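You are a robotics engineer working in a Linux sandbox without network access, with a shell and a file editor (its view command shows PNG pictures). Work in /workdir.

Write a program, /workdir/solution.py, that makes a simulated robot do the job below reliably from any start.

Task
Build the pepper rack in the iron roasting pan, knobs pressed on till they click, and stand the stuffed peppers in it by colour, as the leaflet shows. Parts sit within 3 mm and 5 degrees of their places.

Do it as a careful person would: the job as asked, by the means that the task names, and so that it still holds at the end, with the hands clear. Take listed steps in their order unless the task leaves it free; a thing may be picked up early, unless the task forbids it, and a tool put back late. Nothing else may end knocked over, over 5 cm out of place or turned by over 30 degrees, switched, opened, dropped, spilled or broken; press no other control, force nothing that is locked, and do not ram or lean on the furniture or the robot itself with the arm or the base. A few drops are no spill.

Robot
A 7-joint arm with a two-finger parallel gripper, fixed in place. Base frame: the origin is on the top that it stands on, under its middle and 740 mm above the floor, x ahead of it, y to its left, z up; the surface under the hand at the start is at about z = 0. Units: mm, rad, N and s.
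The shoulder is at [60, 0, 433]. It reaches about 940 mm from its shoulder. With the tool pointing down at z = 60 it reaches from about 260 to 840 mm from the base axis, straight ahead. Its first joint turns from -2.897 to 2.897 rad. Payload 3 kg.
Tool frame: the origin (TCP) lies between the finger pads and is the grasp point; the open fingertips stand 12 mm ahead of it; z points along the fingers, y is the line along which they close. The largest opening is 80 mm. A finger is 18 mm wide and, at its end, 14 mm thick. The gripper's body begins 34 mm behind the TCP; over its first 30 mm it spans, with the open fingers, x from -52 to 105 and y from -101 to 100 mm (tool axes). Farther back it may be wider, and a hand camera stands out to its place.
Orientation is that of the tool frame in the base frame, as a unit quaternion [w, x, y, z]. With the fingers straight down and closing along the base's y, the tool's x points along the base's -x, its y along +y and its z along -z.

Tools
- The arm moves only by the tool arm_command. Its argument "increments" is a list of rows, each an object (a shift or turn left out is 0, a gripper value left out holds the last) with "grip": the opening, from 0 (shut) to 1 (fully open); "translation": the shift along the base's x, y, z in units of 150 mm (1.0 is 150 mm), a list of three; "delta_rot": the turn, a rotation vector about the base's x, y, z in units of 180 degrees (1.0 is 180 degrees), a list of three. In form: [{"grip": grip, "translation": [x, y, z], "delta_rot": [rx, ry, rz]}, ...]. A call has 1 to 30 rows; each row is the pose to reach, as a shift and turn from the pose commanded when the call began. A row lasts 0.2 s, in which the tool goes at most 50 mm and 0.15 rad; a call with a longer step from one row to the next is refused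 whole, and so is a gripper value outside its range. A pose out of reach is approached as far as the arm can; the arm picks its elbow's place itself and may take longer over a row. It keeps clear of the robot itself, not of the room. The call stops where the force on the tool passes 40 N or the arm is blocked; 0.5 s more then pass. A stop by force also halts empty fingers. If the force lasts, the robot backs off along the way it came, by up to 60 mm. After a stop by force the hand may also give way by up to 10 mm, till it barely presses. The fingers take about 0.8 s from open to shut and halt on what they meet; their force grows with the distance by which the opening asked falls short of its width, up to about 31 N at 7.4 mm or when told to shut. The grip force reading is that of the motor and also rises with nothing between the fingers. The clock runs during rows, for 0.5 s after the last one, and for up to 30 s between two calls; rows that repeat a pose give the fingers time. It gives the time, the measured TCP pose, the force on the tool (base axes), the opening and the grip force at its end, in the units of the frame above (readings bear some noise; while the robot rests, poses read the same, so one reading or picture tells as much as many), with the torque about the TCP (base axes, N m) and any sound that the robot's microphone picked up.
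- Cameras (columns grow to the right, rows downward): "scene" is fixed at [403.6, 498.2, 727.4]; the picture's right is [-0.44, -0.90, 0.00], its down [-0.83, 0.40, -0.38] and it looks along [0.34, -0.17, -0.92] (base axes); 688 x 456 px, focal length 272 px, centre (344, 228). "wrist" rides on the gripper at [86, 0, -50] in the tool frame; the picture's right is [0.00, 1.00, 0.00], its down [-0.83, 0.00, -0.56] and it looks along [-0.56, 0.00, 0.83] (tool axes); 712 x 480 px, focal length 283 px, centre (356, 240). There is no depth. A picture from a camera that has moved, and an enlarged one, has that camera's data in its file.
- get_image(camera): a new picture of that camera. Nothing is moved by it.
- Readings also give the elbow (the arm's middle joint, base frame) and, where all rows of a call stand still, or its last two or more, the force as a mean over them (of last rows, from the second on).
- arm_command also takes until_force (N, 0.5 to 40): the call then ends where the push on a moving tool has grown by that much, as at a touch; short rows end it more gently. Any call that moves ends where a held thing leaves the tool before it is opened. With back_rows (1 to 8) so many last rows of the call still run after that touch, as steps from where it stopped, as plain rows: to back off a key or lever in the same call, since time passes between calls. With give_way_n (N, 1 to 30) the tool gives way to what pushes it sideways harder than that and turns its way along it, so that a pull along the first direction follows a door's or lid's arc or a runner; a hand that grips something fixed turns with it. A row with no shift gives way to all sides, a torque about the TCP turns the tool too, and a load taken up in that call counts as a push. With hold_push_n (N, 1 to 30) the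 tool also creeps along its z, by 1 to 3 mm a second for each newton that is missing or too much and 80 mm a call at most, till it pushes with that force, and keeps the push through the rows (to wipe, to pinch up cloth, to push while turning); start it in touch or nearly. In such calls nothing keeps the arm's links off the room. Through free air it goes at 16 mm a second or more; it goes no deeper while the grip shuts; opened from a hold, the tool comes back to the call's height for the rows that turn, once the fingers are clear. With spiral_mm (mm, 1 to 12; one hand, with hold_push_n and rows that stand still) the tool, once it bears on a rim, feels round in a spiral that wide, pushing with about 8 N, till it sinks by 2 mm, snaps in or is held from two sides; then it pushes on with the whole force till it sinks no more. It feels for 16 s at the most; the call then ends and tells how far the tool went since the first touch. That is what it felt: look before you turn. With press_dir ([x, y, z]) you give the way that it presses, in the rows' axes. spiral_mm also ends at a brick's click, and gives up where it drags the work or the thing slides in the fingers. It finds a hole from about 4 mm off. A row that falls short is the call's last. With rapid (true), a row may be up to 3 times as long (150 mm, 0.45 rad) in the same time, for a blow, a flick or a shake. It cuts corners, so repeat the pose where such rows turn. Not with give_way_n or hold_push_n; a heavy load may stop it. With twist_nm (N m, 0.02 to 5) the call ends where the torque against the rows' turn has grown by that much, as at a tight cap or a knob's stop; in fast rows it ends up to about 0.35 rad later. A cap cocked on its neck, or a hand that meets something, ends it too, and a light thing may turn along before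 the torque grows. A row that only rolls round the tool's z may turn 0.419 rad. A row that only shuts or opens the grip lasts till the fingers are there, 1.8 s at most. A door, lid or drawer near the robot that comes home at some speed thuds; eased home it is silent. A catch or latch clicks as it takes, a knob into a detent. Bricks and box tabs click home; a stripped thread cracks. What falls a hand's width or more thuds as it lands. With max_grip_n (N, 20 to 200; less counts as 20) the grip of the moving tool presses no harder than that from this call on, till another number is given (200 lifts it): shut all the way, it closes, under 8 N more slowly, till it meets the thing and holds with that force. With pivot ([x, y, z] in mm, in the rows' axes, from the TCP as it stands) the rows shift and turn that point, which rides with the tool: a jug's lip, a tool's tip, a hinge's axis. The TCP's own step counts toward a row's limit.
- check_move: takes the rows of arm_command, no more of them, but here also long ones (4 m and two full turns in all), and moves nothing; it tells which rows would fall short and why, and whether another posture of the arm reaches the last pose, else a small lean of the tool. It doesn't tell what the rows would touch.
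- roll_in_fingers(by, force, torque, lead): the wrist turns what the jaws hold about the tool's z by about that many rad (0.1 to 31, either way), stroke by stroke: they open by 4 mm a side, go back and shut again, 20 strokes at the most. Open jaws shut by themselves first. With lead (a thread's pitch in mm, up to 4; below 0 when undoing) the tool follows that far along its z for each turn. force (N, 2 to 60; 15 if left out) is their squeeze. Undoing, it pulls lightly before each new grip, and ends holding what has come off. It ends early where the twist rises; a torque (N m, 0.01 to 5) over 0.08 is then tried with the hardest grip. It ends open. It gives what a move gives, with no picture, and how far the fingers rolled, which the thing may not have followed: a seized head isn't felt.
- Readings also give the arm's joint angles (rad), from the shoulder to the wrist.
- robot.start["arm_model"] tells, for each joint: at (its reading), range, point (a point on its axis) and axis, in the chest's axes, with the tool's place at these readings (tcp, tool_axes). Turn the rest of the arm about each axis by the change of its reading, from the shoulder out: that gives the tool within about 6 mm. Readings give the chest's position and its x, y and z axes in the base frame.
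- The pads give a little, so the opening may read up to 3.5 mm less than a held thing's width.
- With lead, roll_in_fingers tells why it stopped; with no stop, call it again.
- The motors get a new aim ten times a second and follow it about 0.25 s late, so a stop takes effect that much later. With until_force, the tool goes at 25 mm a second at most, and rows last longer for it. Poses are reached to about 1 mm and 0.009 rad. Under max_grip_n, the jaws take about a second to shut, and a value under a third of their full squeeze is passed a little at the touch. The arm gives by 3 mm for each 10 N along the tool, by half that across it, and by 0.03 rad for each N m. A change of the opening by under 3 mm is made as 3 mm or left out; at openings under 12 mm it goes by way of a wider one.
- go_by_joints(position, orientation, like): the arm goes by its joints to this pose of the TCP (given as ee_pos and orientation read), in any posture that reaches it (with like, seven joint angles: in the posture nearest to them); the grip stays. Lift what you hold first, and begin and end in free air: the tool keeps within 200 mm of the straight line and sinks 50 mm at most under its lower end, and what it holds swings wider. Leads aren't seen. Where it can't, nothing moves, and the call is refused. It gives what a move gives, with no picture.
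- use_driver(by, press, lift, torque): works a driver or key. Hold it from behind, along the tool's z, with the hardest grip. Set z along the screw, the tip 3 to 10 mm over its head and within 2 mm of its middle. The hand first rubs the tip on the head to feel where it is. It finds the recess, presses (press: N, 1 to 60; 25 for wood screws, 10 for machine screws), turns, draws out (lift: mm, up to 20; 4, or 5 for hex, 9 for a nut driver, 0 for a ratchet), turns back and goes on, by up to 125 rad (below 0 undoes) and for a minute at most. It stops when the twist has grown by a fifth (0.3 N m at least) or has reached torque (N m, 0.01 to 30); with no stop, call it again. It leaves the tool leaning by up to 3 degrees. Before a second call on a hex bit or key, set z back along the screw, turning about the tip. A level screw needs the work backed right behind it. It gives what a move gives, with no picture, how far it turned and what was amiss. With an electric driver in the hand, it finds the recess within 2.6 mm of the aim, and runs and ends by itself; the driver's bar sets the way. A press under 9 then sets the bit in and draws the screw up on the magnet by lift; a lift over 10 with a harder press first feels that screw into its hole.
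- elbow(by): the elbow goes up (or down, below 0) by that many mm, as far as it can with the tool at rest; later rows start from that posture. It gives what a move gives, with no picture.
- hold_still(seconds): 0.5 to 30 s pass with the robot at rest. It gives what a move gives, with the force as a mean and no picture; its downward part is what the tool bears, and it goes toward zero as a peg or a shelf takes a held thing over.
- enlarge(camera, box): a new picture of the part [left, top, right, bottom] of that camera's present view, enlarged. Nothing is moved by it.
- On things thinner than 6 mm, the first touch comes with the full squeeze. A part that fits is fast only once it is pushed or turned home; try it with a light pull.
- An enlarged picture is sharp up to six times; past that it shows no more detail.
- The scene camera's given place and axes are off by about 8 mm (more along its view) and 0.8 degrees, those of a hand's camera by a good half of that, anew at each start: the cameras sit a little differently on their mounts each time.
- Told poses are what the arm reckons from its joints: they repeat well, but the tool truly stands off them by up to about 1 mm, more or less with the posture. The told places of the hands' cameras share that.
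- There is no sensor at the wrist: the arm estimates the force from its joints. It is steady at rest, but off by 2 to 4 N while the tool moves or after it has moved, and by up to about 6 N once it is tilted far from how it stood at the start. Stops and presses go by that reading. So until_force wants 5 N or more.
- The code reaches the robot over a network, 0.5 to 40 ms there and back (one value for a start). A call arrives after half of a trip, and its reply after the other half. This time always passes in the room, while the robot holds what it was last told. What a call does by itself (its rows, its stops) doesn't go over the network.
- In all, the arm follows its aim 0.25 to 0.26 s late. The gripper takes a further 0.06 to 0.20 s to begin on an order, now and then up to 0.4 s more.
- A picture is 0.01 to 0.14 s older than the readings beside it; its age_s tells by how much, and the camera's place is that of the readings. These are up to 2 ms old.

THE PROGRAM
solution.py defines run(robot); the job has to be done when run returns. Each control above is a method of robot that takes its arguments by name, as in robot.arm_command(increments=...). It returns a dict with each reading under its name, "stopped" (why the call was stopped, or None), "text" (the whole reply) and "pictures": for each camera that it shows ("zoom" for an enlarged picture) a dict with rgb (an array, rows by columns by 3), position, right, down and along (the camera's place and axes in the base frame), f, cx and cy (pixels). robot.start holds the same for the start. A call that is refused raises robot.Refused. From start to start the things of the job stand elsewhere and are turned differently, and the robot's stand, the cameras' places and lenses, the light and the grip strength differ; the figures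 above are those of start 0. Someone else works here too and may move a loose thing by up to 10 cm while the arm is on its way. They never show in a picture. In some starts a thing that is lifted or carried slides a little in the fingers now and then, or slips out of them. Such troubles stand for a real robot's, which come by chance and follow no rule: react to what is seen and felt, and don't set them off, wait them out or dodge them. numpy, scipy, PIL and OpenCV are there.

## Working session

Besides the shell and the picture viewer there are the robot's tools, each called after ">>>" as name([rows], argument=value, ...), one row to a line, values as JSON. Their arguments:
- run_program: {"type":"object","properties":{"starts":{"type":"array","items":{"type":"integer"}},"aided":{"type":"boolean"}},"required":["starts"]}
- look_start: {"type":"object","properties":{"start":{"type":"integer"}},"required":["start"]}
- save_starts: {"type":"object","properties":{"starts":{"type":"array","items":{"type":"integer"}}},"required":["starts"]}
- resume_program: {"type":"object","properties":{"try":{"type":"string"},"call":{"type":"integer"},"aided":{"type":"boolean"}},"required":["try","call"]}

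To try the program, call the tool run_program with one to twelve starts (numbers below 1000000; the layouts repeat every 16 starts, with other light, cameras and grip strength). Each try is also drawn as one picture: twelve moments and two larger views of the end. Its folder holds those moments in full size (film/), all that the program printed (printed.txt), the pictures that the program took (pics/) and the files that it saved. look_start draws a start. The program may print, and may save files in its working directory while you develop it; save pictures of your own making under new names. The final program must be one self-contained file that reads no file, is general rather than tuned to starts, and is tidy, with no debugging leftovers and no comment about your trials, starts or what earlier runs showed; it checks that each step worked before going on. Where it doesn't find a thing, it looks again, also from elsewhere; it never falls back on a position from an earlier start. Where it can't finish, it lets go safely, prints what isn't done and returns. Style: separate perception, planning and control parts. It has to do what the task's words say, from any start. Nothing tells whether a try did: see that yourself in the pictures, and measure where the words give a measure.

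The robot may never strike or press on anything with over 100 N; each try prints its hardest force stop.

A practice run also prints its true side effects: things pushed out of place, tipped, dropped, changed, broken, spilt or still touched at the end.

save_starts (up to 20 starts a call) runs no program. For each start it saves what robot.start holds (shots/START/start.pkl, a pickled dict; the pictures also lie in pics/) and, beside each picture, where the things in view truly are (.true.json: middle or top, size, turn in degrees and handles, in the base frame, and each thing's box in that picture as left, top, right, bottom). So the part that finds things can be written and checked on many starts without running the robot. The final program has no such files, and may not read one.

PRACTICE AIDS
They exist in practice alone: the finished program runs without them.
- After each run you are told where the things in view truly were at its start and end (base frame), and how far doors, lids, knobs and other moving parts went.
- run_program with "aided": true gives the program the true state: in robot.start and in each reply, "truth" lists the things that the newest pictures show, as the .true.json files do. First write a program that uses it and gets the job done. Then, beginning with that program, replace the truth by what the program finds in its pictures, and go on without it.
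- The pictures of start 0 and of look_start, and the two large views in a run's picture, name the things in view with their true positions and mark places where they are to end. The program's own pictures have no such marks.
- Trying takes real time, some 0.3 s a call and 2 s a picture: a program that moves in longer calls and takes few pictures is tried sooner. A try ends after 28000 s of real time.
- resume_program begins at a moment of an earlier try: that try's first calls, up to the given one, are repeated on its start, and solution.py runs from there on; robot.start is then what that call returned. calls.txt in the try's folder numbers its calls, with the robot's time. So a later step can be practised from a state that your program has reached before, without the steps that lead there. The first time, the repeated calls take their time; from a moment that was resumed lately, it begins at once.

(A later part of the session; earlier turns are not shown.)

```bash
cd /workdir; cat src/40_planning.py; cat src/50_control.py
```

```text
# ======================================================================================= planning

SHOULDER = np.array([60.0, 0.0])
CEILING = 260.0
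ROW_SHIFT, ROW_TURN = 44.0, 0.135


def polar(pose):
    """A tool pose, or a stack of them, as azimuth, radius, height, heading from the azimuth, lean and roll.
    The heading is counted within the last joint's range."""
    offset = pose[..., :2, 3] - SHOULDER
    azimuth = np.arctan2(offset[..., 1], offset[..., 0])
    heading, lean, roll = tool_angles(pose)
    return np.stack([azimuth, norm(offset, axis=-1), pose[..., 2, 3], wrap(heading - azimuth, np.pi / 4), lean, roll], -1)


def from_polar(values):
    azimuth, radius, height, heading, lean, roll = np.asarray(values, float).T
    position = np.stack([SHOULDER[0] + radius * np.cos(azimuth), SHOULDER[1] + radius * np.sin(azimuth), height], -1)
    return tool_pose(position, azimuth + heading, lean, roll)


def sweep(corners, density=1):
    """Tool poses, a row apart, along arcs about the shoulder through these polar corners."""
    poses = []
    for start, end in zip(corners, corners[1:]):
        fine = from_polar(np.linspace(start, end, 41))
        rows = np.r_[0, np.cumsum(np.maximum(norm(np.diff(fine[:, :3, 3], axis=0), axis=1) / ROW_SHIFT,
                                             norm(turn_between(fine[:-1], fine[1:]), axis=1) / ROW_TURN))]
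        if rows[-1] > 1e-3:
            stations = np.linspace(0, rows[-1], int(np.ceil(rows[-1] * density)) + 1)[1:]
            shares = np.interp(np.r_[stations, rows[-1]], rows, np.linspace(0, 1, 41))
            poses += list(from_polar(start + shares[:, None] * (end - start)))
    return np.array(poses) if poses else from_polar(corners[-1:])


class Kinematics:
    """The arm's chain of joints, from the model that comes with the start."""

    def __init__(self, start):
        model, chest = start["arm_model"], np.asarray(start["chest position"])
        self.zero = np.array(model["at"])
        self.low, self.high = np.array(model["range"]).T + [[0.02], [-0.02]]
        self.low[3] = 0.52
        self.points = np.array(model["point"]) + chest
        self.axes = np.array(model["axis"]) / norm(model["axis"], axis=1, keepdims=True)
        self.tool = frame(model["tcp"] + chest, Rotation.from_matrix(np.transpose(model["tool_axes"])).as_rotvec())

    def forward(self, angles):
        """The tool's poses, and points on the joints' axes with these axes, for a stack of postures."""
        carried = np.tile(np.eye(4), (len(angles), 1, 1))
        points, axes = [], []
        for point, axis, turns in zip(self.points, self.axes, (angles - self.zero).T):
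            points.append(carried[:, :3, :3] @ point + carried[:, :3, 3])
            axes.append(carried[:, :3, :3] @ axis)
            joint = np.tile(np.eye(4), (len(angles), 1, 1))
            joint[:, :3, :3] = Rotation.from_rotvec(turns[:, None] * axis).as_matrix()
            joint[:, :3, 3] = point - joint[:, :3, :3] @ point
            carried = carried @ joint
        return carried @ self.tool, np.stack(points, 1), np.stack(axes, 1)

    def solve(self, poses):
        """Postures with the elbow up for a stack of tool poses, and which of the poses they reach."""
        azimuth, _, _, heading, _, _ = polar(poses).T
        angles = np.tile([0, 0.4, 0, 2.2, 0, 0.5, 0], (len(poses), 1)).astype(float)
        angles[:, 0], angles[:, 6] = azimuth, -heading
        mobility = np.array([1, 1, 0.15, 1, 0.6, 1, 1])
        for _ in range(30):
            angles = np.clip(angles, self.low, self.high)
            tool, points, axes = self.forward(angles)
            error = np.c_[(poses - tool)[:, :3, 3] / 300, turn_between(tool, poses)]
            jacobian = np.concatenate([np.cross(axes, tool[:, None, :3, 3] - points) / 300, axes], 2) * mobility[:, None]
            jacobian[(angles <= self.low) | (angles >= self.high)] *= 0.3
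            gram = np.swapaxes(jacobian, 1, 2) @ jacobian + 3e-4 * np.eye(6)
            step = (jacobian @ np.linalg.solve(gram, error[..., None]))[..., 0] * mobility
            angles = angles + step / np.maximum(1, np.abs(step).max(1, keepdims=True) / 0.4)
        return np.clip(angles, self.low, self.high), (norm(error, axis=1) < 0.004) & (np.abs(angles[:, 2]) < 0.9)


def clearance(points, blocks, enough=20.0):
    """For each set in a stack of point sets, its least distance from the blocks, up to `enough`."""
    least = np.full(points.shape[:2], enough)
    for block in blocks:
        extent = np.abs(block.pose[:3, :3]) @ block.half + enough
        near = np.nonzero(points[..., 2] < block.pose[2, 3] + extent[2])
        candidates = points[near]
        inside = (np.abs(candidates[:, :2] - block.pose[:2, 3]) < extent[:2]).all(1)
        near = near[0][inside], near[1][inside]
        least[near] = np.minimum(least[near], block.distance(candidates[inside]))
    return least.min(1)


@dataclass
class Transfer:
    """One move of a part: where it goes, how it is held, and the tool's poses at both ends."""
    part: Thing
    spot: Spot
    grasp: Grasp
    pick: np.ndarray
    place: np.ndarray
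    cost: float


class Planner:
    """Chooses grasps, viewpoints and routes that are in reach and clear of everything known."""

    def __init__(self, start, world):
        self.kinematics, self.world = Kinematics(start), world
        self.hand = np.concatenate([block.surface(15) for block in HAND])

    def room(self, poses, opening, obstacles, target=(), load=None):
        """The spare room of the hand and its load at each pose. Only the fingers may meet the target."""
        fingers = np.concatenate([Block(*span).surface(7) for span in finger_spans(opening)])
        hand = transform(poses, self.hand)
        room = np.min([clearance(transform(poses, fingers), obstacles, 21) - 1, clearance(hand, obstacles, 26) - 6,
                       (clearance(hand, STAND, 46) - 6) / 2], axis=0)
        if len(target):
            room = np.where(clearance(hand, target) > 2, room, -1)
        if load is not None:
            room = np.minimum(room, clearance(transform(poses, load), obstacles))
        return room

    def strain(self, poses, obstacles):
        """A cost for the arm's posture at each pose; infinite out of reach, or with the forearm against something."""
        angles, reached = self.kinematics.solve(poses)
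        _, points, _ = self.kinematics.forward(angles)
        forearm = points[:, 4, None] + np.linspace(0, 0.6, 5)[:, None] * (points[:, 3] - points[:, 4])[:, None]
        reached &= clearance(forearm, [block for block in obstacles if block not in STAND[1:]], 70) > 66
        spare = np.minimum(angles - self.kinematics.low, self.kinematics.high - angles).min(1)
        return np.where(reached, 1.5 * np.maximum(0, 1 - spare / 0.2) + 0.5 * np.abs(angles[:, 2]), np.inf)

    def cost(self, poses, opening, obstacles, target=(), hover=0.0, load=None, least_room=0.0):
        """How awkward each pose is, with the way down to it from `hover` above."""
        room = self.room(poses, opening, obstacles, target, load)
        cost = np.where(room > least_room, 2.5 * np.maximum(0, 1 - room / 9) ** 2, np.inf)
        cost += 0.35 * np.abs(polar(poses)[:, 3])
        for height in {0.0, hover}:
            fine = np.isfinite(cost)
            if fine.any():
                cost[fine] += self.strain(raised(poses[fine], height), obstacles)
        return cost

    def options(self, part, pose, tools, opening):
        """Tool poses for a part that stands at `pose`, by way of holding it and by turn, with their costs."""
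        kind = part.kind
        poses = pose @ kind.turns[None] @ np.asarray(tools)[:, None]
        target = [block.under(pose) for block in kind.blocks]
        cost = self.cost(poses.reshape(-1, 4, 4), opening, self.world.obstacles(part), target, kind.hover)
        return poses, cost.reshape(poses.shape[:2])

    def best_turns(self, part, pose, openings):
        """For each grasp of a part at `pose`, with the fingers so far open, the best tool pose and its cost."""
        grasps = part.kind.grasps
        best, costs = np.zeros((len(grasps), 4, 4)), np.zeros(len(grasps))
        for opening in set(openings):
            group = np.flatnonzero(np.equal(openings, opening))
            poses, cost = self.options(part, pose, [grasps[index].tool for index in group], opening)
            best[group], costs[group] = poses[np.arange(len(group)), cost.argmin(1)], cost.min(1)
        return best, costs

    def picks(self, part, pose):
        return self.best_turns(part, pose, [grasp.opening for grasp in part.kind.grasps])

    def places(self, part, pose):
        return self.best_turns(part, pose, [grasp.release for grasp in part.kind.grasps])

    def transfers(self, parts, goals, stations):
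        """The ways to get one of these like parts on towards its goal, best first. Parts and goals are paired so
        that all can be served, and an awkward goal goes first. A part that can't be taken straight to its
        goal is set down at a station, where it can be taken another way."""
        grasps = parts[0].kind.grasps
        own = np.array([grasp.cost for grasp in grasps])
        picks = [self.picks(part, part.pose) for part in parts]
        places = [self.places(parts[0], goal.pose) for goal in goals]

        def ways(part, pick, spot, place):
            costs = own + pick[1] + place[1]
            return [Transfer(part, spot, grasps[index], pick[0][index], place[0][index], costs[index])
                    for index in np.argsort(costs) if np.isfinite(costs[index])]

        table = [[ways(part, pick, goal, place) for goal, place in zip(goals, places)] for part, pick in zip(parts, picks)]
        costs = np.array([[found[0].cost if found else 1000.0 for found in row] for row in table])
        pairs = sorted(zip(*linear_sum_assignment(costs)), key=lambda pair: -(own + places[pair[1]][1]).min())
        for row, column in pairs:
            yield from table[row][column]
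            for part, pick in zip(parts, picks):
                for station in stations:
                    if (own + self.picks(part, station.pose)[1] + places[column][1]).min() < np.inf:
                        yield from ways(part, pick, station, self.places(part, station.pose))

    def placings(self, hold, spot):
        """The tool poses that put a held part on a spot, best first."""
        (poses,), (cost,) = self.options(hold.part, spot.pose, [inverse(hold.pose)], hold.grasp.release)
        return [poses[index] for index in np.argsort(cost) if np.isfinite(cost[index])]

    def stations(self, kind):
        """Free spots where a part can stand for a while: where its like stood, and for a leg in the pan."""
        world = self.world
        spots = [spot for spot in world.vacated[::-1] if spot.kind is kind]
        if kind is LEG:
            spots = world.steps[0] + [Spot(LEG, level(x, 0, PAN_FLOOR, yaw), world.pan)
                                      for x, yaw in ((-50, 0), (50, 0), (0, 0), (0, np.pi / 2))]
        others = [block for thing in world.things(world.pan) for block in thing.blocks()]
        return [spot for spot in spots
                if clearance(transform(spot.pose, np.concatenate(kind.pieces))[None], others)[0] > 5]

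    def viewpoints(self, target, distance, mount, opening, load=None, leans=(5, -10, -25, -40)):
        """Tool poses from which the hand camera looks at a point, with their costs."""
        headings, leans = np.meshgrid(np.radians(np.arange(0, 360, 15)), np.radians(leans))
        poses = tool_pose((0, 0, 0), headings.ravel(), leans.ravel())
        poses[:, :3, 3] = target - transform(poses, transform(mount, [(0, -0.12 * distance, distance)]))[:, 0]
        cost = self.cost(poses, opening, self.world.obstacles(), load=load, least_room=15)
        return poses, np.where(poses[:, 2, 3] <= CEILING, cost, np.inf)

    def better_posture(self, pose, angles, opening, load=None):
        """The elbow drifts sideways in long moves. Gives the upright posture for this pose, if the arm is far
        from it and the hand has room to change over."""
        (upright,), (reached,) = self.kinematics.solve(pose[None])
        if reached and abs(angles[2]) - abs(upright[2]) > 0.3:
            poses, _, _ = self.kinematics.forward(np.linspace(angles, upright, 7))
            if self.room(poses, opening, self.world.obstacles(), load=load).min() > 12:
                return upright
        return None

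    def routes(self, start, goal, opening, load=None, left_out=None):
        """Clear ways from one pose to another, as rows: straight on, or over things and by an easy radius."""
        obstacles = self.world.obstacles(left_out)
        needed = min(15.0, self.room(np.array([start, goal]), opening, obstacles, load=load).min()) - 1.5
        first, last = polar(start), polar(goal)
        ways = [[first, last]]
        for rise in (0, 40, 90, 160):
            for radii in ((0, 2000), (300, 560), (340, 400)):
                upper = np.array([first, first, last, last])
                upper[:, 2] = min(max(first[2], last[2]) + rise, CEILING)
                upper[1:3, 1] = np.clip(upper[1:3, 1], *radii)
                ways += [[first, *upper, last], [first, *upper[1:3], last]]
        for corners in ways:
            poses = sweep(corners, density=2)
            if self.room(poses, opening, obstacles, load=load).min() >= needed \
                    and np.isfinite(self.strain(poses, obstacles)[1:]).all():
                yield sweep(corners)


# ======================================================================================== control

def straight(start, end, step):
    """Rows along a straight line."""
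    shift, turn = end[:3, 3] - start[:3, 3], turn_between(start, end)
    count = max(1, int(np.ceil(max(norm(shift) / step, norm(turn) / ROW_TURN * ROW_SHIFT / step))))
    poses = np.array([frame(turn=turn * row / count) @ start for row in range(1, count + 1)])
    poses[:, :3, 3] = start[:3, 3] + np.arange(1, count + 1)[:, None] / count * shift
    return poses


class Arm:
    """Moves the tool by absolute poses and keeps the latest readings."""

    def __init__(self, robot):
        self.robot, self.reading = robot, robot.start
        self.aim = self.pose
        self.sounds = []

    @property
    def pose(self):
        w, x, y, z = self.reading["orientation"]
        return frame(self.reading["ee_pos"], Rotation.from_quat([x, y, z, w]).as_rotvec())

    @property
    def opening(self):
        return self.reading["gripper_width"]

    def rows(self, poses):
        shifts, turns = (poses[:, :3, 3] - self.aim[:3, 3]) / 150, turn_between(self.aim, poses) / np.pi
        for previous, turn in zip(turns, turns[1:]):
            if previous @ turn < -0.3:
                turn -= 2 * turn / norm(turn)
        return [{"translation": shift.tolist(), "delta_rot": turn.tolist()} for shift, turn in zip(shifts, turns)]

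    def note(self, reply):
        """Take in a reply; gives the reason why the move ended early, if it did."""
        self.reading = reply
        if reply.get("heard"):
            self.sounds.append(str(reply["heard"]))
        return reply["stopped"] or next((key for key in reply if key.startswith("out of reach")), None)

    def command(self, poses, opening=None, **options):
        """Run rows, in as many calls as they need; gives the reason why they ended early, if they did."""
        for batch in np.array_split(poses, (len(poses) + 21) // 22):
            rows = self.rows(batch)
            if opening is not None:
                rows[0]["grip"] = float(np.clip(opening / 80, 0, 1))
            ended = self.note(self.robot.arm_command(increments=rows, **options))
            if ended:
                self.aim = self.pose
                return ended
            self.aim = batch[-1]
        if norm(self.aim[:3, 3] - self.pose[:3, 3]) > 2.5:
            self.aim = self.pose
        return None

    def follow(self, poses, opening=None):
        ended = self.command(poses, opening)
        if ended:
            raise Setback(f"a move ended early: {ended[:90]}")

    def slide(self, goal, step=25.0):
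        poses = straight(self.aim, goal, step)
        self.follow(np.concatenate([poses, poses[-1:]]))

    def touch(self, goal, force, step=4.0):
        """Go slowly towards a pose till the push has grown by `force`; tells whether it did."""
        start = self.aim
        ended = self.command(straight(start, goal, step), until_force=force)
        if ended and "force" not in ended:
            raise Setback(f"a slow move ended early: {ended[:90]}")
        if ended:
            way = (goal - start)[:3, 3]
            self.aim = goal.copy()
            self.aim[:3, 3] = start[:3, 3] + way * ((self.pose - start)[:3, 3] @ way) / (way @ way)
        return bool(ended)

    def feel_in(self, force):
        """Bear down on what has been met, and feel round for the way in."""
        self.command(np.array([self.aim] * 3), hold_push_n=force, spiral_mm=5.0, press_dir=[0, 0, -1])
        self.aim = self.pose

    def align(self, goal):
        """Take out the small error with which poses are reached."""
        for _ in range(2):
            shift, turn = (goal - self.pose)[:3, 3], turn_between(self.pose, goal)
            if norm(shift[:2]) < 0.3 and norm(turn) < 0.004:
                return
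            aim = frame(turn=turn) @ self.aim
            aim[:3, 3] = self.aim[:3, 3] + shift
            self.slide(aim, 10)

    def grip(self, opening, squeeze=200.0):
        self.command(self.aim[None], opening, max_grip_n=squeeze)

    def can_follow(self, poses):
        some = np.unique(np.linspace(0, len(poses) - 1, 30).round().astype(int))
        return "fall short" not in self.robot.check_move(increments=self.rows(poses[some]))["text"]

    def take_posture(self, angles):
        """Swing the elbow round to another posture that holds the tool where it is."""
        x, y, z, w = Rotation.from_matrix(self.aim[:3, :3]).as_quat()
        try:
            reply = self.robot.go_by_joints(position=self.aim[:3, 3].tolist(), orientation=[w, x, y, z],
                                            like=angles.tolist())
        except self.robot.Refused:
            return
        if self.note(reply):
            self.aim = self.pose


class Mover:
    """Takes the hand, with what it holds, from place to place."""

    def __init__(self, arm, planner, world):
        self.arm, self.planner, self.world = arm, planner, world

    @property
    def load(self):
        return None if self.world.hold is None else self.world.hold.points()

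    def mend_posture(self):
        arm = self.arm
        angles = self.planner.better_posture(arm.aim, np.array(arm.reading["joint angles"]), arm.opening, self.load)
        if angles is not None:
            arm.take_posture(angles)

    def travel(self, goal, opening=None):
        """Go to a pose, in stretches between which the posture is mended; tells whether there was a way."""
        arm = self.arm
        for _ in range(6):
            self.mend_posture()
            for route in islice(self.planner.routes(arm.aim, goal, max(arm.opening, opening or 0), self.load), 8):
                swing = np.abs(polar(route)[:, 0] - polar(arm.aim)[0])
                stretch = route[swing < 0.9] if swing.max() > 1.3 else route
                if arm.can_follow(stretch):
                    break
            else:
                return False
            arm.follow(stretch, opening)
            if len(stretch) == len(route):
                self.mend_posture()
                return True
        return False

    def rise(self, height):
        """Go straight up to a height, and outwards as well where the robot's own body is in the way."""
        arm = self.arm
        for outward in (0, 8, 16, 30):
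            goal = from_polar(polar(arm.aim) + (0, outward, max(0, height - arm.aim[2, 3]), 0, 0, 0))
            ended = arm.command(straight(arm.aim, goal, 12 if outward else 25))
            if not ended:
                return
            if not ended.startswith("out of reach"):
                break
        raise Setback(f"the hand could not rise: {ended[:90]}")


class Eyes:
    """Takes pictures with the hand camera."""

    def __init__(self, robot, arm):
        self.robot, self.arm = robot, arm
        picture = robot.start["pictures"]["wrist"]
        tool = frame(robot.start["ee_pos"],
                     Rotation.from_matrix(np.transpose(robot.start["arm_model"]["tool_axes"])).as_rotvec())
        self.told_mount = inverse(tool) @ camera_pose(picture)
        self.camera = Camera(self.told_mount)
        self.whole = View(picture, self.camera, tool)

    def look(self, points=None, screens=()):
        """A view, enlarged on these points where that helps, less the fingers and the screens."""
        size = np.array(self.whole.mask.shape[::-1])
        zoom = 1.0
        if points is not None:
            self.whole.carrier = self.arm.pose
            pixels = np.clip(self.whole.project(points), 0, size)
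            low, high = pixels.min(0) - 25, pixels.max(0) + 25
            zoom = min(3.0, (size / (high - low)).min())
        if zoom < 1.2:
            picture = self.robot.get_image(camera="wrist")["pictures"]["wrist"]
        else:
            half = size / zoom / 2
            middle = np.clip((low + high) / 2, half, size - half)
            picture = self.robot.enlarge(camera="wrist", box=np.r_[middle - half, middle + half].tolist())["pictures"]["zoom"]
        # The camera's axes are told more finely than the tool's.
        tool = camera_pose(picture) @ inverse(self.told_mount)
        tool[:3, 3] = self.arm.pose[:3, 3]
        fingers = [transform(tool, box_corners(*span)) for span in finger_spans(self.arm.opening)]
        return View(picture, self.camera, tool).without(fingers + list(screens))
```

```bash
cd /workdir; cat src/60_job.py
```

```text
# ======================================================================================== the job

class Scout:
    """Takes the hand camera round, and keeps the world up to date with what it shows."""

    def __init__(self, eyes, mover, planner, world):
        self.eyes, self.mover, self.planner, self.world = eyes, mover, planner, world
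        self.arm = mover.arm

    def look(self, thing=None):
        """A view from where the hand is, enlarged on a thing."""
        hold = self.world.hold
        carried = [] if hold is None else [transform(self.arm.pose @ hold.pose, piece) for piece in hold.part.kind.pieces]
        return self.eyes.look(None if thing is None else np.concatenate(thing.pieces()), carried)

    def views_of(self, target, sides, distance=240.0, thing=None):
        """Views of a point. Each side is a wished heading, from the way that the arm points, and lean (degrees)."""
        views = []
        poses, cost = self.planner.viewpoints(target, distance, self.eyes.camera.mount, self.arm.opening, self.mover.load)
        _, _, _, headings, leans, _ = np.degrees(polar(poses).T)
        for heading, lean in sides:
            wished = cost + np.abs(headings - heading) / 30 + np.abs(leans - lean) / 20
            for index in np.argsort(wished)[:4]:
                if np.isfinite(wished[index]) and self.mover.travel(poses[index]):
                    views.append(self.look(thing))
                    cost[index] = np.inf
                    break
        return views

    def scan(self, azimuths):
        """Views of the whole table, from high up and close to the robot."""
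        start = polar(self.arm.aim)
        azimuths = np.radians(azimuths) * (1 if start[0] > 0 else -1)
        stops = [(azimuth, 340, CEILING, 0, 0, 0) for azimuth in azimuths]
        stops += [(azimuth, 320, CEILING, 0, np.radians(-25), 0) for azimuth in azimuths[::-1]]
        corners, views = [start, np.r_[start[:2], CEILING, start[3:]], np.r_[start[0], 340, CEILING, start[3:]]], []
        for stop in np.array(stops):
            self.arm.follow(sweep(corners + [stop]))
            views.append(self.look())
            corners = [stop]
        return views

    def single(self, kind, views, centre, radius, mount_freedom=FIXED):
        """Find the one large thing of its kind. The fit may correct the camera's mount."""
        for thing, result in find(kind, views, self.world, centre, radius, mount_freedom=mount_freedom):
            self.eyes.camera.mount = self.eyes.camera.mount @ result.mount_error
            return thing
        raise Setback(f"the {kind.name} was not found")

    def calibrate(self, plate, far_views):
        """Work out how the camera sits from near and far views of the plate's holes; gives the near ones."""
        views = self.views_of(plate.middle, [(-70, -25), (-20, 5), (20, -40), (70, -10), (120, -25)], 225.0)
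        result, _ = locate(plate, views + far_views, self.world, 9, MOUNT_ERROR)
        if len(views) < 3 or result.support < 0.85:
            raise Setback("the hand camera could not be calibrated on the plate")
        self.eyes.camera.mount = self.eyes.camera.mount @ result.mount_error
        plate.pose = result.pose
        return views

    def survey(self, azimuths):
        """Find all the things of the job afresh."""
        world = self.world
        world.forget()
        self.eyes.camera.mount = self.eyes.told_mount
        views = self.scan(azimuths)
        world.set_pan(self.single(PAN, views, (250, 0), 620, MOUNT_ERROR))
        plate = self.single(PLATE, views, world.pan.middle, 520, MOUNT_ERROR)
        world.leaflet = self.single(LEAFLET, views, world.pan.middle, 340)
        world.add(plate)
        near_views = self.calibrate(plate, views)
        for kind in (LEG, KNOB):
            self.gather(kind, 2, plate.middle, 260, near_views)
        self.find_pan_again()
        peppers = find(PEPPER, views, world, world.pan.middle, 520, len(ALL_HOLES))
        if not peppers:
            raise Setback("the peppers were not found")
        self.gather(PEPPER, len(ALL_HOLES), np.median([pepper.middle for pepper, _ in peppers], axis=0), 200)

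    def gather(self, kind, count, centre, radius, views=()):
        """Find so many more parts of a kind round a place, from more and more sides and ever farther out."""
        centre = np.r_[centre[:2], 30]
        for heading, *offset in ((0, 0, 0), (70, 0, 0), (-60, 0, 0), (20, 130, 0), (20, 0, 130), (20, -130, 0), (20, 0, -130)):
            views = views or self.views_of(centre + (*offset, 0), [(heading, -20)], 260.0)
            for part, _ in find(kind, views, self.world, centre, radius + 1.5 * norm(offset), count):
                self.world.add(part)
                count -= 1
            if not count:
                return
            views = ()
        raise Setback(f"a {kind.name} was not found")

    def confirm(self, thing, views, slack=4.0):
        """Tells whether the views show a thing where it is believed to be, and sharpens that belief."""
        pose = recognise(thing, views, self.world, slack) if views else None
        if pose is not None:
            self.world.move(thing, pose)
        return pose is not None

    def find_pan_again(self):
        world, pan = self.world, self.world.pan
        for side in ((0, -20), (70, -25), (-60, -10), (120, -25)):
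            views = self.views_of(pan.middle, [side], 270.0)
            if self.confirm(pan, views, 10):
                return
            for moved, _ in find(PAN, views, World(), pan.middle, 130) if views else []:
                world.move(pan, min(moved.pose @ PAN.turns, key=lambda pose: norm(turn_between(pose, pan.pose))))
                if self.confirm(pan, views):
                    return
        raise Setback("the pan was not found again")

    def find_lost(self):
        """Search for the lost parts, and for their neighbours where these have moved too."""
        world = self.world
        while world.lost:
            centre = world.lost[0].middle
            views = self.views_of(np.r_[centre[:2], 30], [(0, -20), (60, -20)], 260.0)
            for part in [part for part in world.loose if norm(part.middle - centre) < 250]:
                if any(view.shows(part.middle) for view in views) and not self.confirm(part, views):
                    world.lose(part)
            for kind in (PLATE, LEG, KNOB, PEPPER):
                missing = [part for part in world.lost if part.kind is kind]
                if missing:
                    middles = np.array([part.middle for part in missing])
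                    known = len(world.loose)
                    try:
                        self.gather(kind, len(missing), middles.mean(0), 130 + np.ptp(middles, axis=0).max() / 2, views)
                    finally:
                        for part in missing[:len(world.loose) - known]:
                            world.lost.remove(part)

    def measure_hold(self):
        """See how the part lies in the fingers now."""
        hold = self.world.hold
        view = self.eyes.look(transform(self.arm.pose @ hold.pose, np.concatenate(hold.part.kind.pieces)))
        result = fit_in_hand(hold, view)
        if result.support > 0.55:
            hold.pose = inverse(view.carrier) @ result.pose


class Job:
    """The leaflet's steps, each checked and, after a setback, tried again."""

    PATIENCE = 6

    def __init__(self, robot):
        self.world = World()
        self.arm = Arm(robot)
        self.planner = Planner(robot.start, self.world)
        self.mover = Mover(self.arm, self.planner, self.world)
        self.scout = Scout(Eyes(robot, self.arm), self.mover, self.planner, self.world)

    def run(self):
        world = self.world
        self.prepare()
        setbacks, most_built, troubled = 0, 0, False
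        while True:
            try:
                if troubled:
                    self.recover()
                troubled = False
                if world.open_seats():
                    self.advance(world.open_seats())
                elif self.inspect():
                    return
            except Setback as setback:
                setbacks, troubled = setbacks + 1, True
                if setbacks > self.PATIENCE:
                    raise
                print(f"Setback: {setback}.")
            if len(world.built) > most_built:
                setbacks, most_built = 0, len(world.built)

    def prepare(self):
        for azimuths in ((65, 20, -25, -70), (80, 42, 0, -45), (55, 10, -35, -80)):
            try:
                return self.scout.survey(azimuths)
            except Setback as setback:
                print(f"Setback: {setback}.")
        raise Setback("not all of the things were found")

    def advance(self, seats):
        """Bring one part to one of these seats, or a stage nearer to it."""
        kind = seats[0].kind
        self.scout.find_lost()
        parts = self.world.supply(kind, seats[0].colour)
        if not parts:
            raise Setback(f"there is no {seats[0].colour or 'other'} {kind.name}")
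        transfers = self.planner.transfers(parts, seats, self.planner.stations(kind))
        transfer = next(filter(self.approach, islice(transfers, 20)), None)
        if transfer is None:
            raise Setback(f"no way was found to move a {parts[0].name}")
        self.take(transfer)
        self.deliver(transfer.spot, seats)

    def approach(self, transfer):
        """Go to above a part, and tell whether the whole of its transfer can be made from there."""
        part, grasp = transfer.part, transfer.grasp
        above, over = raised(transfer.pick, part.kind.hover), raised(transfer.place, part.kind.hover)
        load = Hold(part, grasp, inverse(transfer.pick) @ part.pose).points()
        onward = next(self.planner.routes(above, over, grasp.width, load, part), None)
        return (onward is not None and self.mover.travel(above, grasp.opening)
                and self.arm.can_follow(np.concatenate([straight(above, transfer.pick, 6), straight(transfer.pick, above, 6)]))
                and self.arm.can_follow(np.concatenate([onward, straight(over, transfer.place, 20)])))

    def take(self, transfer):
        arm, world, part, grasp = self.arm, self.world, transfer.part, transfer.grasp
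        tool = inverse(part.pose) @ transfer.pick
        if not self.scout.confirm(part, [self.scout.look(part)]):
            world.lose(part)
            raise Setback(f"the {part.name} is not where it was")
        near = raised(part.pose @ tool, 28)
        arm.slide(near)
        arm.align(near)
        touched = arm.touch(raised(arm.aim, -28), 8.0)
        if not touched:
            arm.grip(0, part.kind.squeeze)
        if touched or abs(arm.opening - grasp.width) > 3:
            arm.grip(grasp.opening)
            world.lose(part)
            raise Setback(f"the fingers did not get hold of the {part.name}")
        world.loose.remove(part)
        world.vacated.append(Spot(part.kind, part.pose))
        world.hold = Hold(part, grasp, inverse(arm.pose) @ part.pose)
        top = arm.aim[2, 3] + part.kind.hover
        arm.slide(raised(arm.aim, 24), 8)
        self.mover.rise(top)

    def deliver(self, wished, seats):
        """Put the held part on the wished spot, else on one of the seats, else where it can be taken afresh."""
        part = self.world.hold.part
        spots = dict.fromkeys([wished] + seats + self.planner.stations(part.kind))
        misfits = 0
        for spot in spots:
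            while (misfits < 2 or spot not in seats) and misfits < 5 and self.hover_over(spot):
                if self.lower_onto(spot, misfits > 0):
                    return self.let_go(spot, spot in seats and (spot is wished or wished in seats))
                misfits += 1
                print(f"Setback: the {part.name} did not go home.")
        raise Setback(f"the {part.name} could not be put down")

    def placing(self, spot):
        """The tool pose nearest to the present one that puts the held part on a spot."""
        poses = spot.pose @ spot.kind.turns @ inverse(self.world.hold.pose)
        return min(poses, key=lambda pose: norm(turn_between(pose, self.arm.aim)))

    def hover_over(self, spot):
        """Bring the held part over a spot, and see to it that both are where they are believed to be."""
        world, scout = self.world, self.scout
        for _ in range(4):
            places = self.planner.placings(world.hold, spot)[:3]
            if not any(self.mover.travel(raised(place, spot.kind.hover)) for place in places):
                return False
            planned = self.placing(spot)
            self.check_hold()
            scout.measure_hold()
            if spot.owner is world.pan and not scout.confirm(world.pan, [scout.look(world.pan)]):
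                back = self.arm.aim
                scout.find_pan_again()
                if not self.mover.travel(back):
                    continue
            place = self.placing(spot)
            if norm((place - planned)[:3, 3]) < 4 and norm(turn_between(planned, place)) < 0.05:
                return True
        return False

    def lower_onto(self, spot, feel):
        """Lower the held part; tells whether it went home. If not, it is raised again."""
        arm, kind = self.arm, spot.kind
        place = self.placing(spot)
        near = raised(place, kind.lead)
        arm.slide(near)
        arm.align(near)
        arm.sounds.clear()
        touched = arm.touch(raised(arm.aim, -kind.lead - 10), kind.push, 3)
        if touched and feel and kind is not PEPPER and (arm.pose - place)[2, 3] > 9:
            arm.feel_in(kind.push)
        clicks = kind is KNOB and spot.owner is not None
        for force in (22, 32) if clicks and touched and (arm.pose - place)[2, 3] < 9 else ():
            if not any("snap" in sound for sound in arm.sounds):
                arm.touch(raised(arm.aim, -8), force, 1)
        self.check_hold()
        if any("snap" in sound for sound in arm.sounds) if clicks else touched and (arm.pose - place)[2, 3] < 5:
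            return True
        self.mover.rise(place[2, 3] + kind.hover)
        return False

    def let_go(self, spot, final):
        """Open the fingers, rise, and look whether the part stands as it should."""
        arm, world, scout = self.arm, self.world, self.scout
        part, release = world.hold.part, world.hold.grasp.release
        arm.grip(release)
        part.pose, world.hold = spot.pose, None
        if final:
            world.built[spot] = part
        else:
            world.loose.append(part)
        top = arm.aim[2, 3] + part.kind.hover
        arm.slide(raised(arm.aim, 20), 10)
        self.mover.rise(top)
        if final and not self.stands_right(spot, [scout.look(world.pan)]):
            self.review([spot])

    def stands_right(self, seat, views):
        part = self.world.built[seat]
        self.scout.confirm(self.world.pan, views)
        pose = recognise(part, views, self.world) if views else None
        return pose is not None and norm((pose - seat.pose)[:2, 3]) < 3.5

    def review(self, seats):
        """Look at built parts from other sides; those that no view shows in their seats are lost."""
        for side in ((0, -10), (80, -25), (-60, -25)):
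            if seats:
                views = self.scout.views_of(np.mean([seat.pose[:3, 3] for seat in seats], axis=0) + (0, 0, 30), [side],
                                            thing=self.world.pan)
                seats = [seat for seat in seats if not self.stands_right(seat, views)]
        for seat in seats:
            self.world.lose(self.world.built[seat])
        if seats:
            raise Setback(f"a {seats[0].kind.name} does not stand in its place")

    def inspect(self):
        self.review([seat for seat in self.world.built if seat.kind.round])
        return True

    def check_hold(self):
        hold = self.world.hold
        if hold is not None and self.arm.opening < hold.grasp.width - 5:
            raise Setback(f"the {hold.part.name} slipped out of the fingers")

    def recover(self):
        """After a setback: see whether the part is still held, get clear, and put it down if it is."""
        arm, world, hold = self.arm, self.world, self.world.hold
        arm.grip(0, hold.part.kind.squeeze) if hold else None
        if hold is not None and arm.opening < hold.grasp.width - 5:
            hold.part.pose, world.hold = arm.pose @ hold.pose, None
            world.lose(hold.part)
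        self.mover.rise(max(arm.aim[2, 3], 150))
        self.scout.find_pan_again()
        if world.hold is not None:
            seats = world.open_seats()
            self.deliver(seats[0], seats)

    def give_up(self):
        """Set down what is held, take the hand clear and tell what is left."""
        arm, world = self.arm, self.world
        try:
            if world.hold is not None:
                arm.touch(raised(arm.aim, -arm.aim[2, 3]), 6.0)
                arm.grip(world.hold.grasp.release)
            self.mover.rise(max(arm.aim[2, 3], 180))
        except Setback as setback:
            print(f"The hand is not clear: {setback}.")
        for step, (kind, colour, seats) in zip(world.steps or [[]] * len(STEPS), STEPS):
            left = len(seats) - sum(seat in world.built for seat in step)
            if left:
                print(f"Not done: {left} x {Thing(kind, None, colour).name}.")


def run(robot):
    job = Job(robot)
    try:
        job.run()
        print("The rack is built and the peppers stand in it.")
    except (Setback, robot.Refused) as reason:
        print(f"Giving up: {reason}.")
        job.give_up()
```

```bash
cd /workdir; cat dev/hooks.py dev/spy.py dev/lib.py dev/q.py; echo ------; cat dev/t9.py dev/b9.py; ls runs | head -50
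```

```text
# ---- practice only: prints the measures behind each decision
DEV = []
def _r(a, n=1): return np.round(a, n).tolist()
_locate = locate
_in_find = [0]
def locate(thing, views, world, slack=4.0, mount_freedom=FIXED):
    r, c = _locate(thing, views, world, slack, mount_freedom)
    if _in_find[0]: _in_find.append((round(float(r.support), 2), round(float(c), 2), *r.pose[:2, 3].round().astype(int).tolist()))
    else: print(" see", thing.name, "sup %.2f clear %.2f doubt %.2f" % (r.support, c, r.doubt), _r((r.pose - thing.pose)[:2, 3]), _r(np.degrees(wrap(yaw_of(r.pose) - yaw_of(thing.pose)))))
    return r, c
_find = find
def find(kind, views, world, centre, radius, count=1, *a, **k):
    _in_find[:] = [1]
    try: found = _find(kind, views, world, centre, radius, count, *a, **k)
    finally: _in_find[0] = 0
    print("find", kind.name, len(found), "of", count, [(t.colour or "")[:1] + str(t.pose[:3, 3].round().astype(int).tolist()) for t, _ in found], "|", _in_find[1:count + 4])
    return found
_fih = fit_in_hand
def fit_in_hand(hold, view):
    r = _fih(hold, view); tool = view.carrier
    pivot = level(*tool[:3, 3], tool_angles(tool)[0]); ch = inverse(pivot) @ r.pose @ inverse(tool @ hold.pose) @ pivot
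    print(" hand", hold.part.name, "sup %.2f doubt %.2f" % (r.support, r.doubt), _r(ch[:3, 3]), _r(np.degrees(turn_between(np.eye(4), ch))))
    DEV.append((len(LOG) - 1, hold.part.kind.name, hold.pose, view.camera.mount, hold.grasp.spin, tool, r.pose))
    return r
_take = Job.take
def _take2(self, t):
    print("TAKE", t.part.name, round(t.cost, 1), _r(np.degrees(polar(t.pick)[3:5]), 0), _r(np.degrees(polar(t.place)[3:5]), 0), _r(t.grasp.tool[:3, 3]), self.arm.reading["time_s"])
    _take(self, t)
Job.take = _take2
_let = Job.let_go
def _let2(self, spot, final):
    print(" seated", _r((self.arm.pose - self.placing(spot))[:3, 3]), self.arm.sounds, final)
    _let(self, spot, final)
Job.let_go = _let2
_run0 = run
def run(robot):
    try: _run0(robot)
    finally:
        robot.get_image(camera="scene"); _pk.dump(DEV, open("dev.pkl", "wb"))


# ---- practice only: logs every call and hides the truth from the program
import pickle as _pk, traceback as _tb, time as _tm
_real_run = run
LOG = []
class _Spy:
    def __init__(s, robot):
        s._r = robot; s.Refused = robot.Refused
        s.start = {k: v for k, v in robot.start.items() if k != "truth"}
        s._keep("start", {}, robot.start)
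    def _keep(s, name, kw, r):
        r = dict(r)
        if r.get("pictures"):
            r["pictures"] = {c: {k: v for k, v in dict(p).items() if k != "rgb"} for c, p in r["pictures"].items()}
        LOG.append((name, kw, r))
    def __getattr__(s, name):
        def call(**kw):
            try: r = getattr(s._r, name)(**kw)
            except s.Refused as e:
                LOG.append((name, kw, {"refused": str(e)})); raise
            s._keep(name, kw, r)
            return {k: v for k, v in r.items() if k != "truth"}
        return call
def run(robot):
    import sys, io, contextlib
    class Tee(io.TextIOBase):
        def write(s, t):
            if t.strip() and (not LINES or LINES[-1].endswith("\n")): LINES.append(f"[{len(LOG)-1}] ")
            LINES.append(t); return len(t)
    LINES = []
    t0 = _tm.process_time()
    try:
        with contextlib.redirect_stdout(Tee()):
            _real_run(_Spy(robot))
    except Exception:
        LINES.append(_tb.format_exc())
    finally:
        _pk.dump(LOG, open("log.pkl", "wb"))
        text = "".join(LINES); open("out.txt", "w").write(text)
        print("cpu", round(_tm.process_time() - t0), "calls", len(LOG), "|".join(l[:70] for l in text.splitlines() if "etback" in l or "Giving" in l or "Error" in l or "is built" in l)[-300:])
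import glob,pickle,json,os,time,sys
import numpy as np
for _f in sorted(glob.glob('/workdir/src/*.py')): exec(compile(open(_f).read(),_f,'exec'))
np.set_printoptions(suppress=True,linewidth=200,precision=2)
def draw(view,items,size=None):
    im=view.rgb[:,:,::-1].copy(); im[view.mask==0]=(im[view.mask==0]*0.6+[60,0,60]).astype(np.uint8)
    for edges,pose in items:
        for e in edges:
            P,_=e.trace(pose,view)
            for u in view.project(transform(pose,P)):
                if abs(u).max()<3000: cv2.circle(im,tuple((u*16).astype(int).tolist()),12,(255,255,0),-1,cv2.LINE_AA,4)
    return im if size is None else cv2.resize(im,size,interpolation=cv2.INTER_AREA)
def sheet(ims,cols,out='/workdir/m0.png'):
    ims=[cv2.resize(i,ims[0].shape[1::-1]) for i in ims]
    while len(ims)%cols: ims.append(0*ims[0])
    cv2.imwrite(out,np.vstack([np.hstack(ims[i:i+cols]) for i in range(0,len(ims),cols)]))
def label(im,t): cv2.putText(im,str(t),(3,16),0,0.55,(255,0,255),2); return im
def xyt(T): return np.r_[T[:3,3],np.degrees(yaw_of(T))].round(1)
def load_log(run):
    run="/workdir/runs/"+run
    log=pickle.load(open(run+'/log.pkl','rb')); files=sorted((f for f in glob.glob(run+'/pics/*.png')),key=lambda f:int(os.path.basename(f).split('_')[0]))
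    files=[f for f in files if not os.path.basename(f).startswith('000_')]
    k=0
    for i,(n,kw,r) in enumerate(log):
        for c,p in (r.get('pictures') or {}).items():
            if i==0: p['file']=f'{run}/pics/000_{c}.png'
            else: p['file']=files[k]; k+=1
    return log
def with_rgb(r):
    r=dict(r)
    if r.get('pictures'): r['pictures']={c:dict(p,rgb=cv2.imread(p['file'])[:,:,::-1].copy()) for c,p in r['pictures'].items()}
    return r
class EndOfLog(BaseException): pass
class Replay:
    """feeds a logged run back to the program"""
    class Refused(Exception): pass
    def __init__(s,run,stop=None):
        s.log=load_log(run); s.i=0; s.start=with_rgb(s.log[0][2]); s.stop=stop or len(s.log)
    def __getattr__(s,name):
        def call(**kw):
            s.i+=1
            if s.i>=min(s.stop,len(s.log)): raise EndOfLog
            n,k,r=s.log[s.i]
            if n!=name: raise EndOfLog(f'diverged at {s.i}: {name} for {n}')
            if 'refused' in r: raise s.Refused(r['refused'])
            return with_rgb(r)
        return call
def pics(run,idx,cols=3,size=(534,360),out='/workdir/m0.png'):
    log=load_log(run); ims=[]
    for i in idx:
        for p in (log[i][2].get('pictures') or {}).values(): ims.append(label(cv2.resize(cv2.imread(p['file']),size,interpolation=cv2.INTER_AREA),i))
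    sheet(ims,cols,out)
def calls(run,a=0,b=None):
    for i,(n,kw,r) in list(enumerate(load_log(run)))[a:b]:
        if n in('get_image','enlarge'): print(i,n); continue
        o={k:v for k,v in kw.items() if k not in('increments','position','orientation','like')}
        print(i,n[:8],len(kw.get('increments',[])),o or '',r.get('time_s'),r.get('ee_pos'),r.get('wrist_force'),r.get('gripper_width'),r.get('heard') or '',(r.get('stopped') or r.get('refused') or '')[:150],[k for k in r if k.startswith('out of')] or '', r['text'][:120] if n=='check_move' else '')
_LOGS={}
def L(run):
    if run not in _LOGS: _LOGS[run]=load_log(run)
    return _LOGS[run]
def last_reading(run,i):
    return next(r for n,k,r in L(run)[i::-1] if 'ee_pos' in r)
def told_mount(run):
    s=L(run)[0][2]; tool=frame(s['ee_pos'],Rotation.from_matrix(np.transpose(s['arm_model']['tool_axes'])).as_rotvec())
    return inverse(tool)@camera_pose(s['pictures']['wrist'])
def view_at(run,i,mount):
    p=list(with_rgb(L(run)[i][2])['pictures'].values())[0]; r=last_reading(run,i)
    tool=camera_pose(p)@inverse(told_mount(run)); tool[:3,3]=r['ee_pos']
    return View(p,Camera(mount),tool).without([transform(tool,box_corners(*s)) for s in finger_spans(r['gripper_width'])])
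def dev_of(run): return pickle.load(open(f'/workdir/runs/{run}/dev.pkl','rb'))
KINDS={k.name:k for k in(LEG,PLATE,KNOB,PEPPER)}
def tv(t): return np.r_[t['centre'],t.get('yaw') or 0,t.get('tilt') or 0]
def truth_at(run,i,name=''):
    return [(t['name'],tv(t).tolist()) for t in (L(run)[i][2].get('truth') or []) if name in t['name']]
def truth_moves(run,name='',limit=25):
    """places of things that were not seen before"""
    seen={}; n=0
    for i,(c,k,r) in enumerate(L(run)):
        for t in r.get('truth') or []:
            p=tv(t); old=seen.setdefault(t['name'],[])
            if name in t['name'] and all(norm(p[:3]-o[:3])>3 or abs(p[4]-o[4])>3 for o in old):
                old.append(p)
                if i>0 and n<limit: n+=1; print(' ',i,t['name'],p)
TRUE_NAME={'leg':'rack leg','plate':'holed plate','knob':'wooden knob','pepper':'stuffed pepper','pan':'iron roasting pan'}
CENTRE_Z={'leg':30,'plate':6.5,'knob':16,'pepper':35,'pan':10}
def pose_of(r):
    w,x,y,z=r['orientation']; return frame(r['ee_pos'],Rotation.from_quat([x,y,z,w]).as_rotvec())
def carries(run):
    """for each spell in which something is held: rows of (call, part centre in a level frame at the TCP, yaw from heading, tilt)"""
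    out=[]; cur=None
    for i,(n,k,r) in enumerate(L(run)):
        if 'ee_pos' not in r: continue
        if r['finger_force']>8 and r['gripper_width']>3:
            T=pose_of(r); ts=[t for t in r.get('truth') or [] if t['name'] in list(TRUE_NAME.values())[:4]]
            if not ts: continue
            t=min(ts,key=lambda t:norm(tv(t)[:3]-T[:3,3]+[0,0,15])); p=tv(t)
            if norm(p[:3]-T[:3,3])>45: continue
            h=tool_angles(T)[0]; loc=transform(inverse(level(*T[:3,3],h)),p[:3])
            if cur is None: cur=(t['name'],[]); out.append(cur)
            cur[1].append(np.r_[i,loc,np.degrees(wrap(np.radians(p[3])-h)),p[4],r['gripper_width']])
        elif r['finger_force']<4 or r['gripper_width']<3: cur=None
    return [(n,np.array(a)) for n,a in out]
def slides(run,lim=1.9):
    for n,a in carries(run):
        d=a[:,1:]-a[0,1:]; d[:,3]=(d[:,3]+90)%180-90
        if n in('stuffed pepper','wooden knob'): d[:,3]=0
        big=(np.abs(d[:,:3]).max(1)>lim+0.5)|(np.abs(d[:,3:5]).max(1)>lim+0.2)
        if big.any(): j=big.argmax(); print(' ',run,n,'calls',int(a[0,0]),int(a[j-1,0]),int(a[j,0]),int(a[-1,0]),'first',d[j].round(1),'last',d[-1].round(1))
RUNS=['014_start0','016_start1','016_start2','014_start3','014_start5','016_start22','015_start7','016_start24','009_start9','014_start10','016_start11','016_start12','009_start13','015_start14','014_start15']
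def image_calls(run): return [i for i,(n,k,r) in enumerate(L(run)) if n=='get_image' and 'wrist' in r['pictures']]
def views_from(run,idx,cam):
    vs=[view_at(run,i,cam.mount) for i in idx]
    for v in vs: v.camera=cam
    return vs
def calibrated(run):
    """camera, scan views, close views and a world with pan and plate, from a logged survey (cached)"""
    f=f'/workdir/dev/cal_{run}.pkl'; cam=Camera(told_mount(run)); idx=image_calls(run)
    vs=views_from(run,idx[:8],cam); cs=views_from(run,idx[8:13],cam) if run[:3]>'013' else []; w=World()
    if not os.path.exists(f):
        lm=PAN.least_merit; PAN.least_merit=.3
        (pan,r),=find(PAN,vs,w,(250,0),620,mount_freedom=MOUNT_ERROR); cam.mount=cam.mount@r.mount_error; w.set_pan(pan); PAN.least_merit=lm
        (plate,r),=find(PLATE,vs,w,(250,0),620,mount_freedom=MOUNT_ERROR); cam.mount=cam.mount@r.mount_error
        r,c=locate(plate,cs+vs,w,9,MOUNT_ERROR); cam.mount=cam.mount@r.mount_error
        pickle.dump((cam.mount,locate(pan,vs,w,6)[0].pose,r.pose),open(f,'wb'))
    cam.mount,a,b=pickle.load(open(f,'rb')); w=World(); w.set_pan(Thing(PAN,a)); w.add(Thing(PLATE,b))
    return cam,vs,cs,w
def pmap(f,items):
    from multiprocessing import Pool
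    with Pool(2) as p:
        for o in p.imap(f,items): print(o,flush=True)
exec(open('/workdir/dev/lib.py').read()); exec(sys.argv[1])
------
exec(open('/workdir/dev/lib.py').read())
def world_of(run):
    f=f'/workdir/dev/world_{run}.pkl'
    cam,vs,cs,w=calibrated(run); plate=w.loose[0]
    if not os.path.exists(f):
        (w.leaflet,_),=find(LEAFLET,vs,w,w.pan.middle,320); out=[]
        for kind,n,c,rad in ((LEG,2,plate.middle,260),(KNOB,2,plate.middle,260),(PEPPER,11,w.pan.middle,520)):
            for p,r in find(kind,vs+(cs if kind is not PEPPER else []),w,c,rad,n): w.add(p); out.append((kind.name,p.pose,p.colour))
        pickle.dump((w.leaflet.pose,out),open(f,'wb'))
        return w
    lf,out=pickle.load(open(f,'rb')); w.leaflet=Thing(LEAFLET,lf)
    for n,p,c in out: w.add(Thing(KINDS[n],p,c))
    return w
def one(run):
    w=world_of(run); pl=Planner(L(run)[0][2],w); out=[''.join(str(len(w.supply(k,c))) for k,c,_ in STEPS)]; t0=time.time(); n=0
    while w.open_seats() and n<22:
        n+=1; seats=w.open_seats(); kind=seats[0].kind; parts=w.supply(kind,seats[0].colour)
        def ok(t):
            load=Hold(t.part,t.grasp,inverse(t.pick)@t.part.pose).points()
            return next(pl.routes(raised(t.pick,kind.hover),raised(t.place,kind.hover),t.grasp.width,load,t.part),None) is not None
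        t=next(filter(ok,islice(pl.transfers(parts,seats,pl.stations(kind)),20)),None) if parts else None
        if t is None:
            out.append(f'{kind.name} NONE'); w.built[seats[0]]=Thing(kind,seats[0].pose); continue
        w.vacated.append(Spot(kind,t.part.pose)); t.part.pose=t.spot.pose
        if t.spot in seats: w.loose.remove(t.part); w.built[t.spot]=t.part
        out.append(('' if t.spot in seats else 'S')+f'{t.cost:.0f}')
    return f'{run} {time.time()-t0:.0f}s '+' '.join(out)
if __name__=='__main__': pmap(one,sys.argv[1:] or RUNS)
exec(open('/workdir/dev/t9.py').read().split('def one')[0])
def wr(run,a,b): return [i for i,(n,k,r) in enumerate(L(run)) if a<=i<=b and set(r.get('pictures') or {})&{'wrist','zoom'}]
def desc(kind,T): return f'{transform(T,kind.middle).round(1)} ax{T[:3,2].round(2)} tilt {np.degrees(tilt_of(T)):.0f}'
CASES=[('017_start1',LEG,(74,77,84),(64,-268)),('017_start11',LEG,(68,73,80),(290,-69)),('017_start8',KNOB,(174,177,195),(368,-121)),('016_start2',KNOB,None,(40,-300))]
def one(c):
    run,kind,idx,centre=c; w=world_of(run); cam,vs,cs,_=calibrated(run); views=views_from(run,idx,cam) if idx else cs[1:4]
    if kind is LEG: w.loose.remove(min(w.supply(LEG),key=lambda p:norm(p.middle[:2]-{'017_start1':(64,-269),'017_start11':(236,-95)}[run])))
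    if run=='017_start8': w.loose=w.supply(PEPPER)
    t0=time.time(); f=find_fallen(Thing(kind,np.eye(4)),views,w,centre,130); out=f'{run} {time.time()-t0:.0f}s '+' | '.join(f'{m:.2f} '+desc(kind,T) for m,T in f[:3])
    T=f[0][1]; p=Thing(kind,T); out+='\n   alts '+str([round(float(fit(kind.all_edges,T@m,views,w.screens(),TUMBLING,5,T@m@frame(kind.middle)).support),2) for m in [np.eye(4)]+kind.fallen.lookalikes])
    ims=[]
    for v in views:
        u=v.project(p.middle).astype(int); R=90 if kind is LEG else 36
        z=copy.copy(v); k=300/(2*R); z.rgb=cv2.warpAffine(v.rgb,np.array([[k,0,150-k*u[0]],[0,k,150-k*u[1]]]),(300,300),flags=cv2.INTER_CUBIC); z.mask=np.ones((300,300),np.uint8); z.focal=v.focal*k; z.centre=(v.centre-u)*k+150
        ims.append(draw(z,[(kind.all_edges,T)]))
    cv2.imwrite(f'/tmp/{run}.png',np.hstack(ims)); return out
if __name__=='__main__':
    pmap(one,CASES); sheet([cv2.imread(f'/tmp/{c[0]}.png') for c in CASES],2)
002_start0
003_start0
004_start0
005_start4
006_start4
007_start0
007_start10
007_start15
008_start0
009_start0
009_start10
009_start13
009_start6
009_start8
009_start9
010_start15
011_start15
012_start15
013_start15
014_start0
014_start1
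014_start10
014_start15
014_start3
014_start5
015_start1
015_start11
015_start12
015_start14
015_start2
015_start22
015_start24
015_start7
016_start1
016_start11
016_start12
016_start2
016_start22
016_start24
017_start1
017_start11
017_start12
017_start13
017_start4
017_start6
017_start8
017_start9
```

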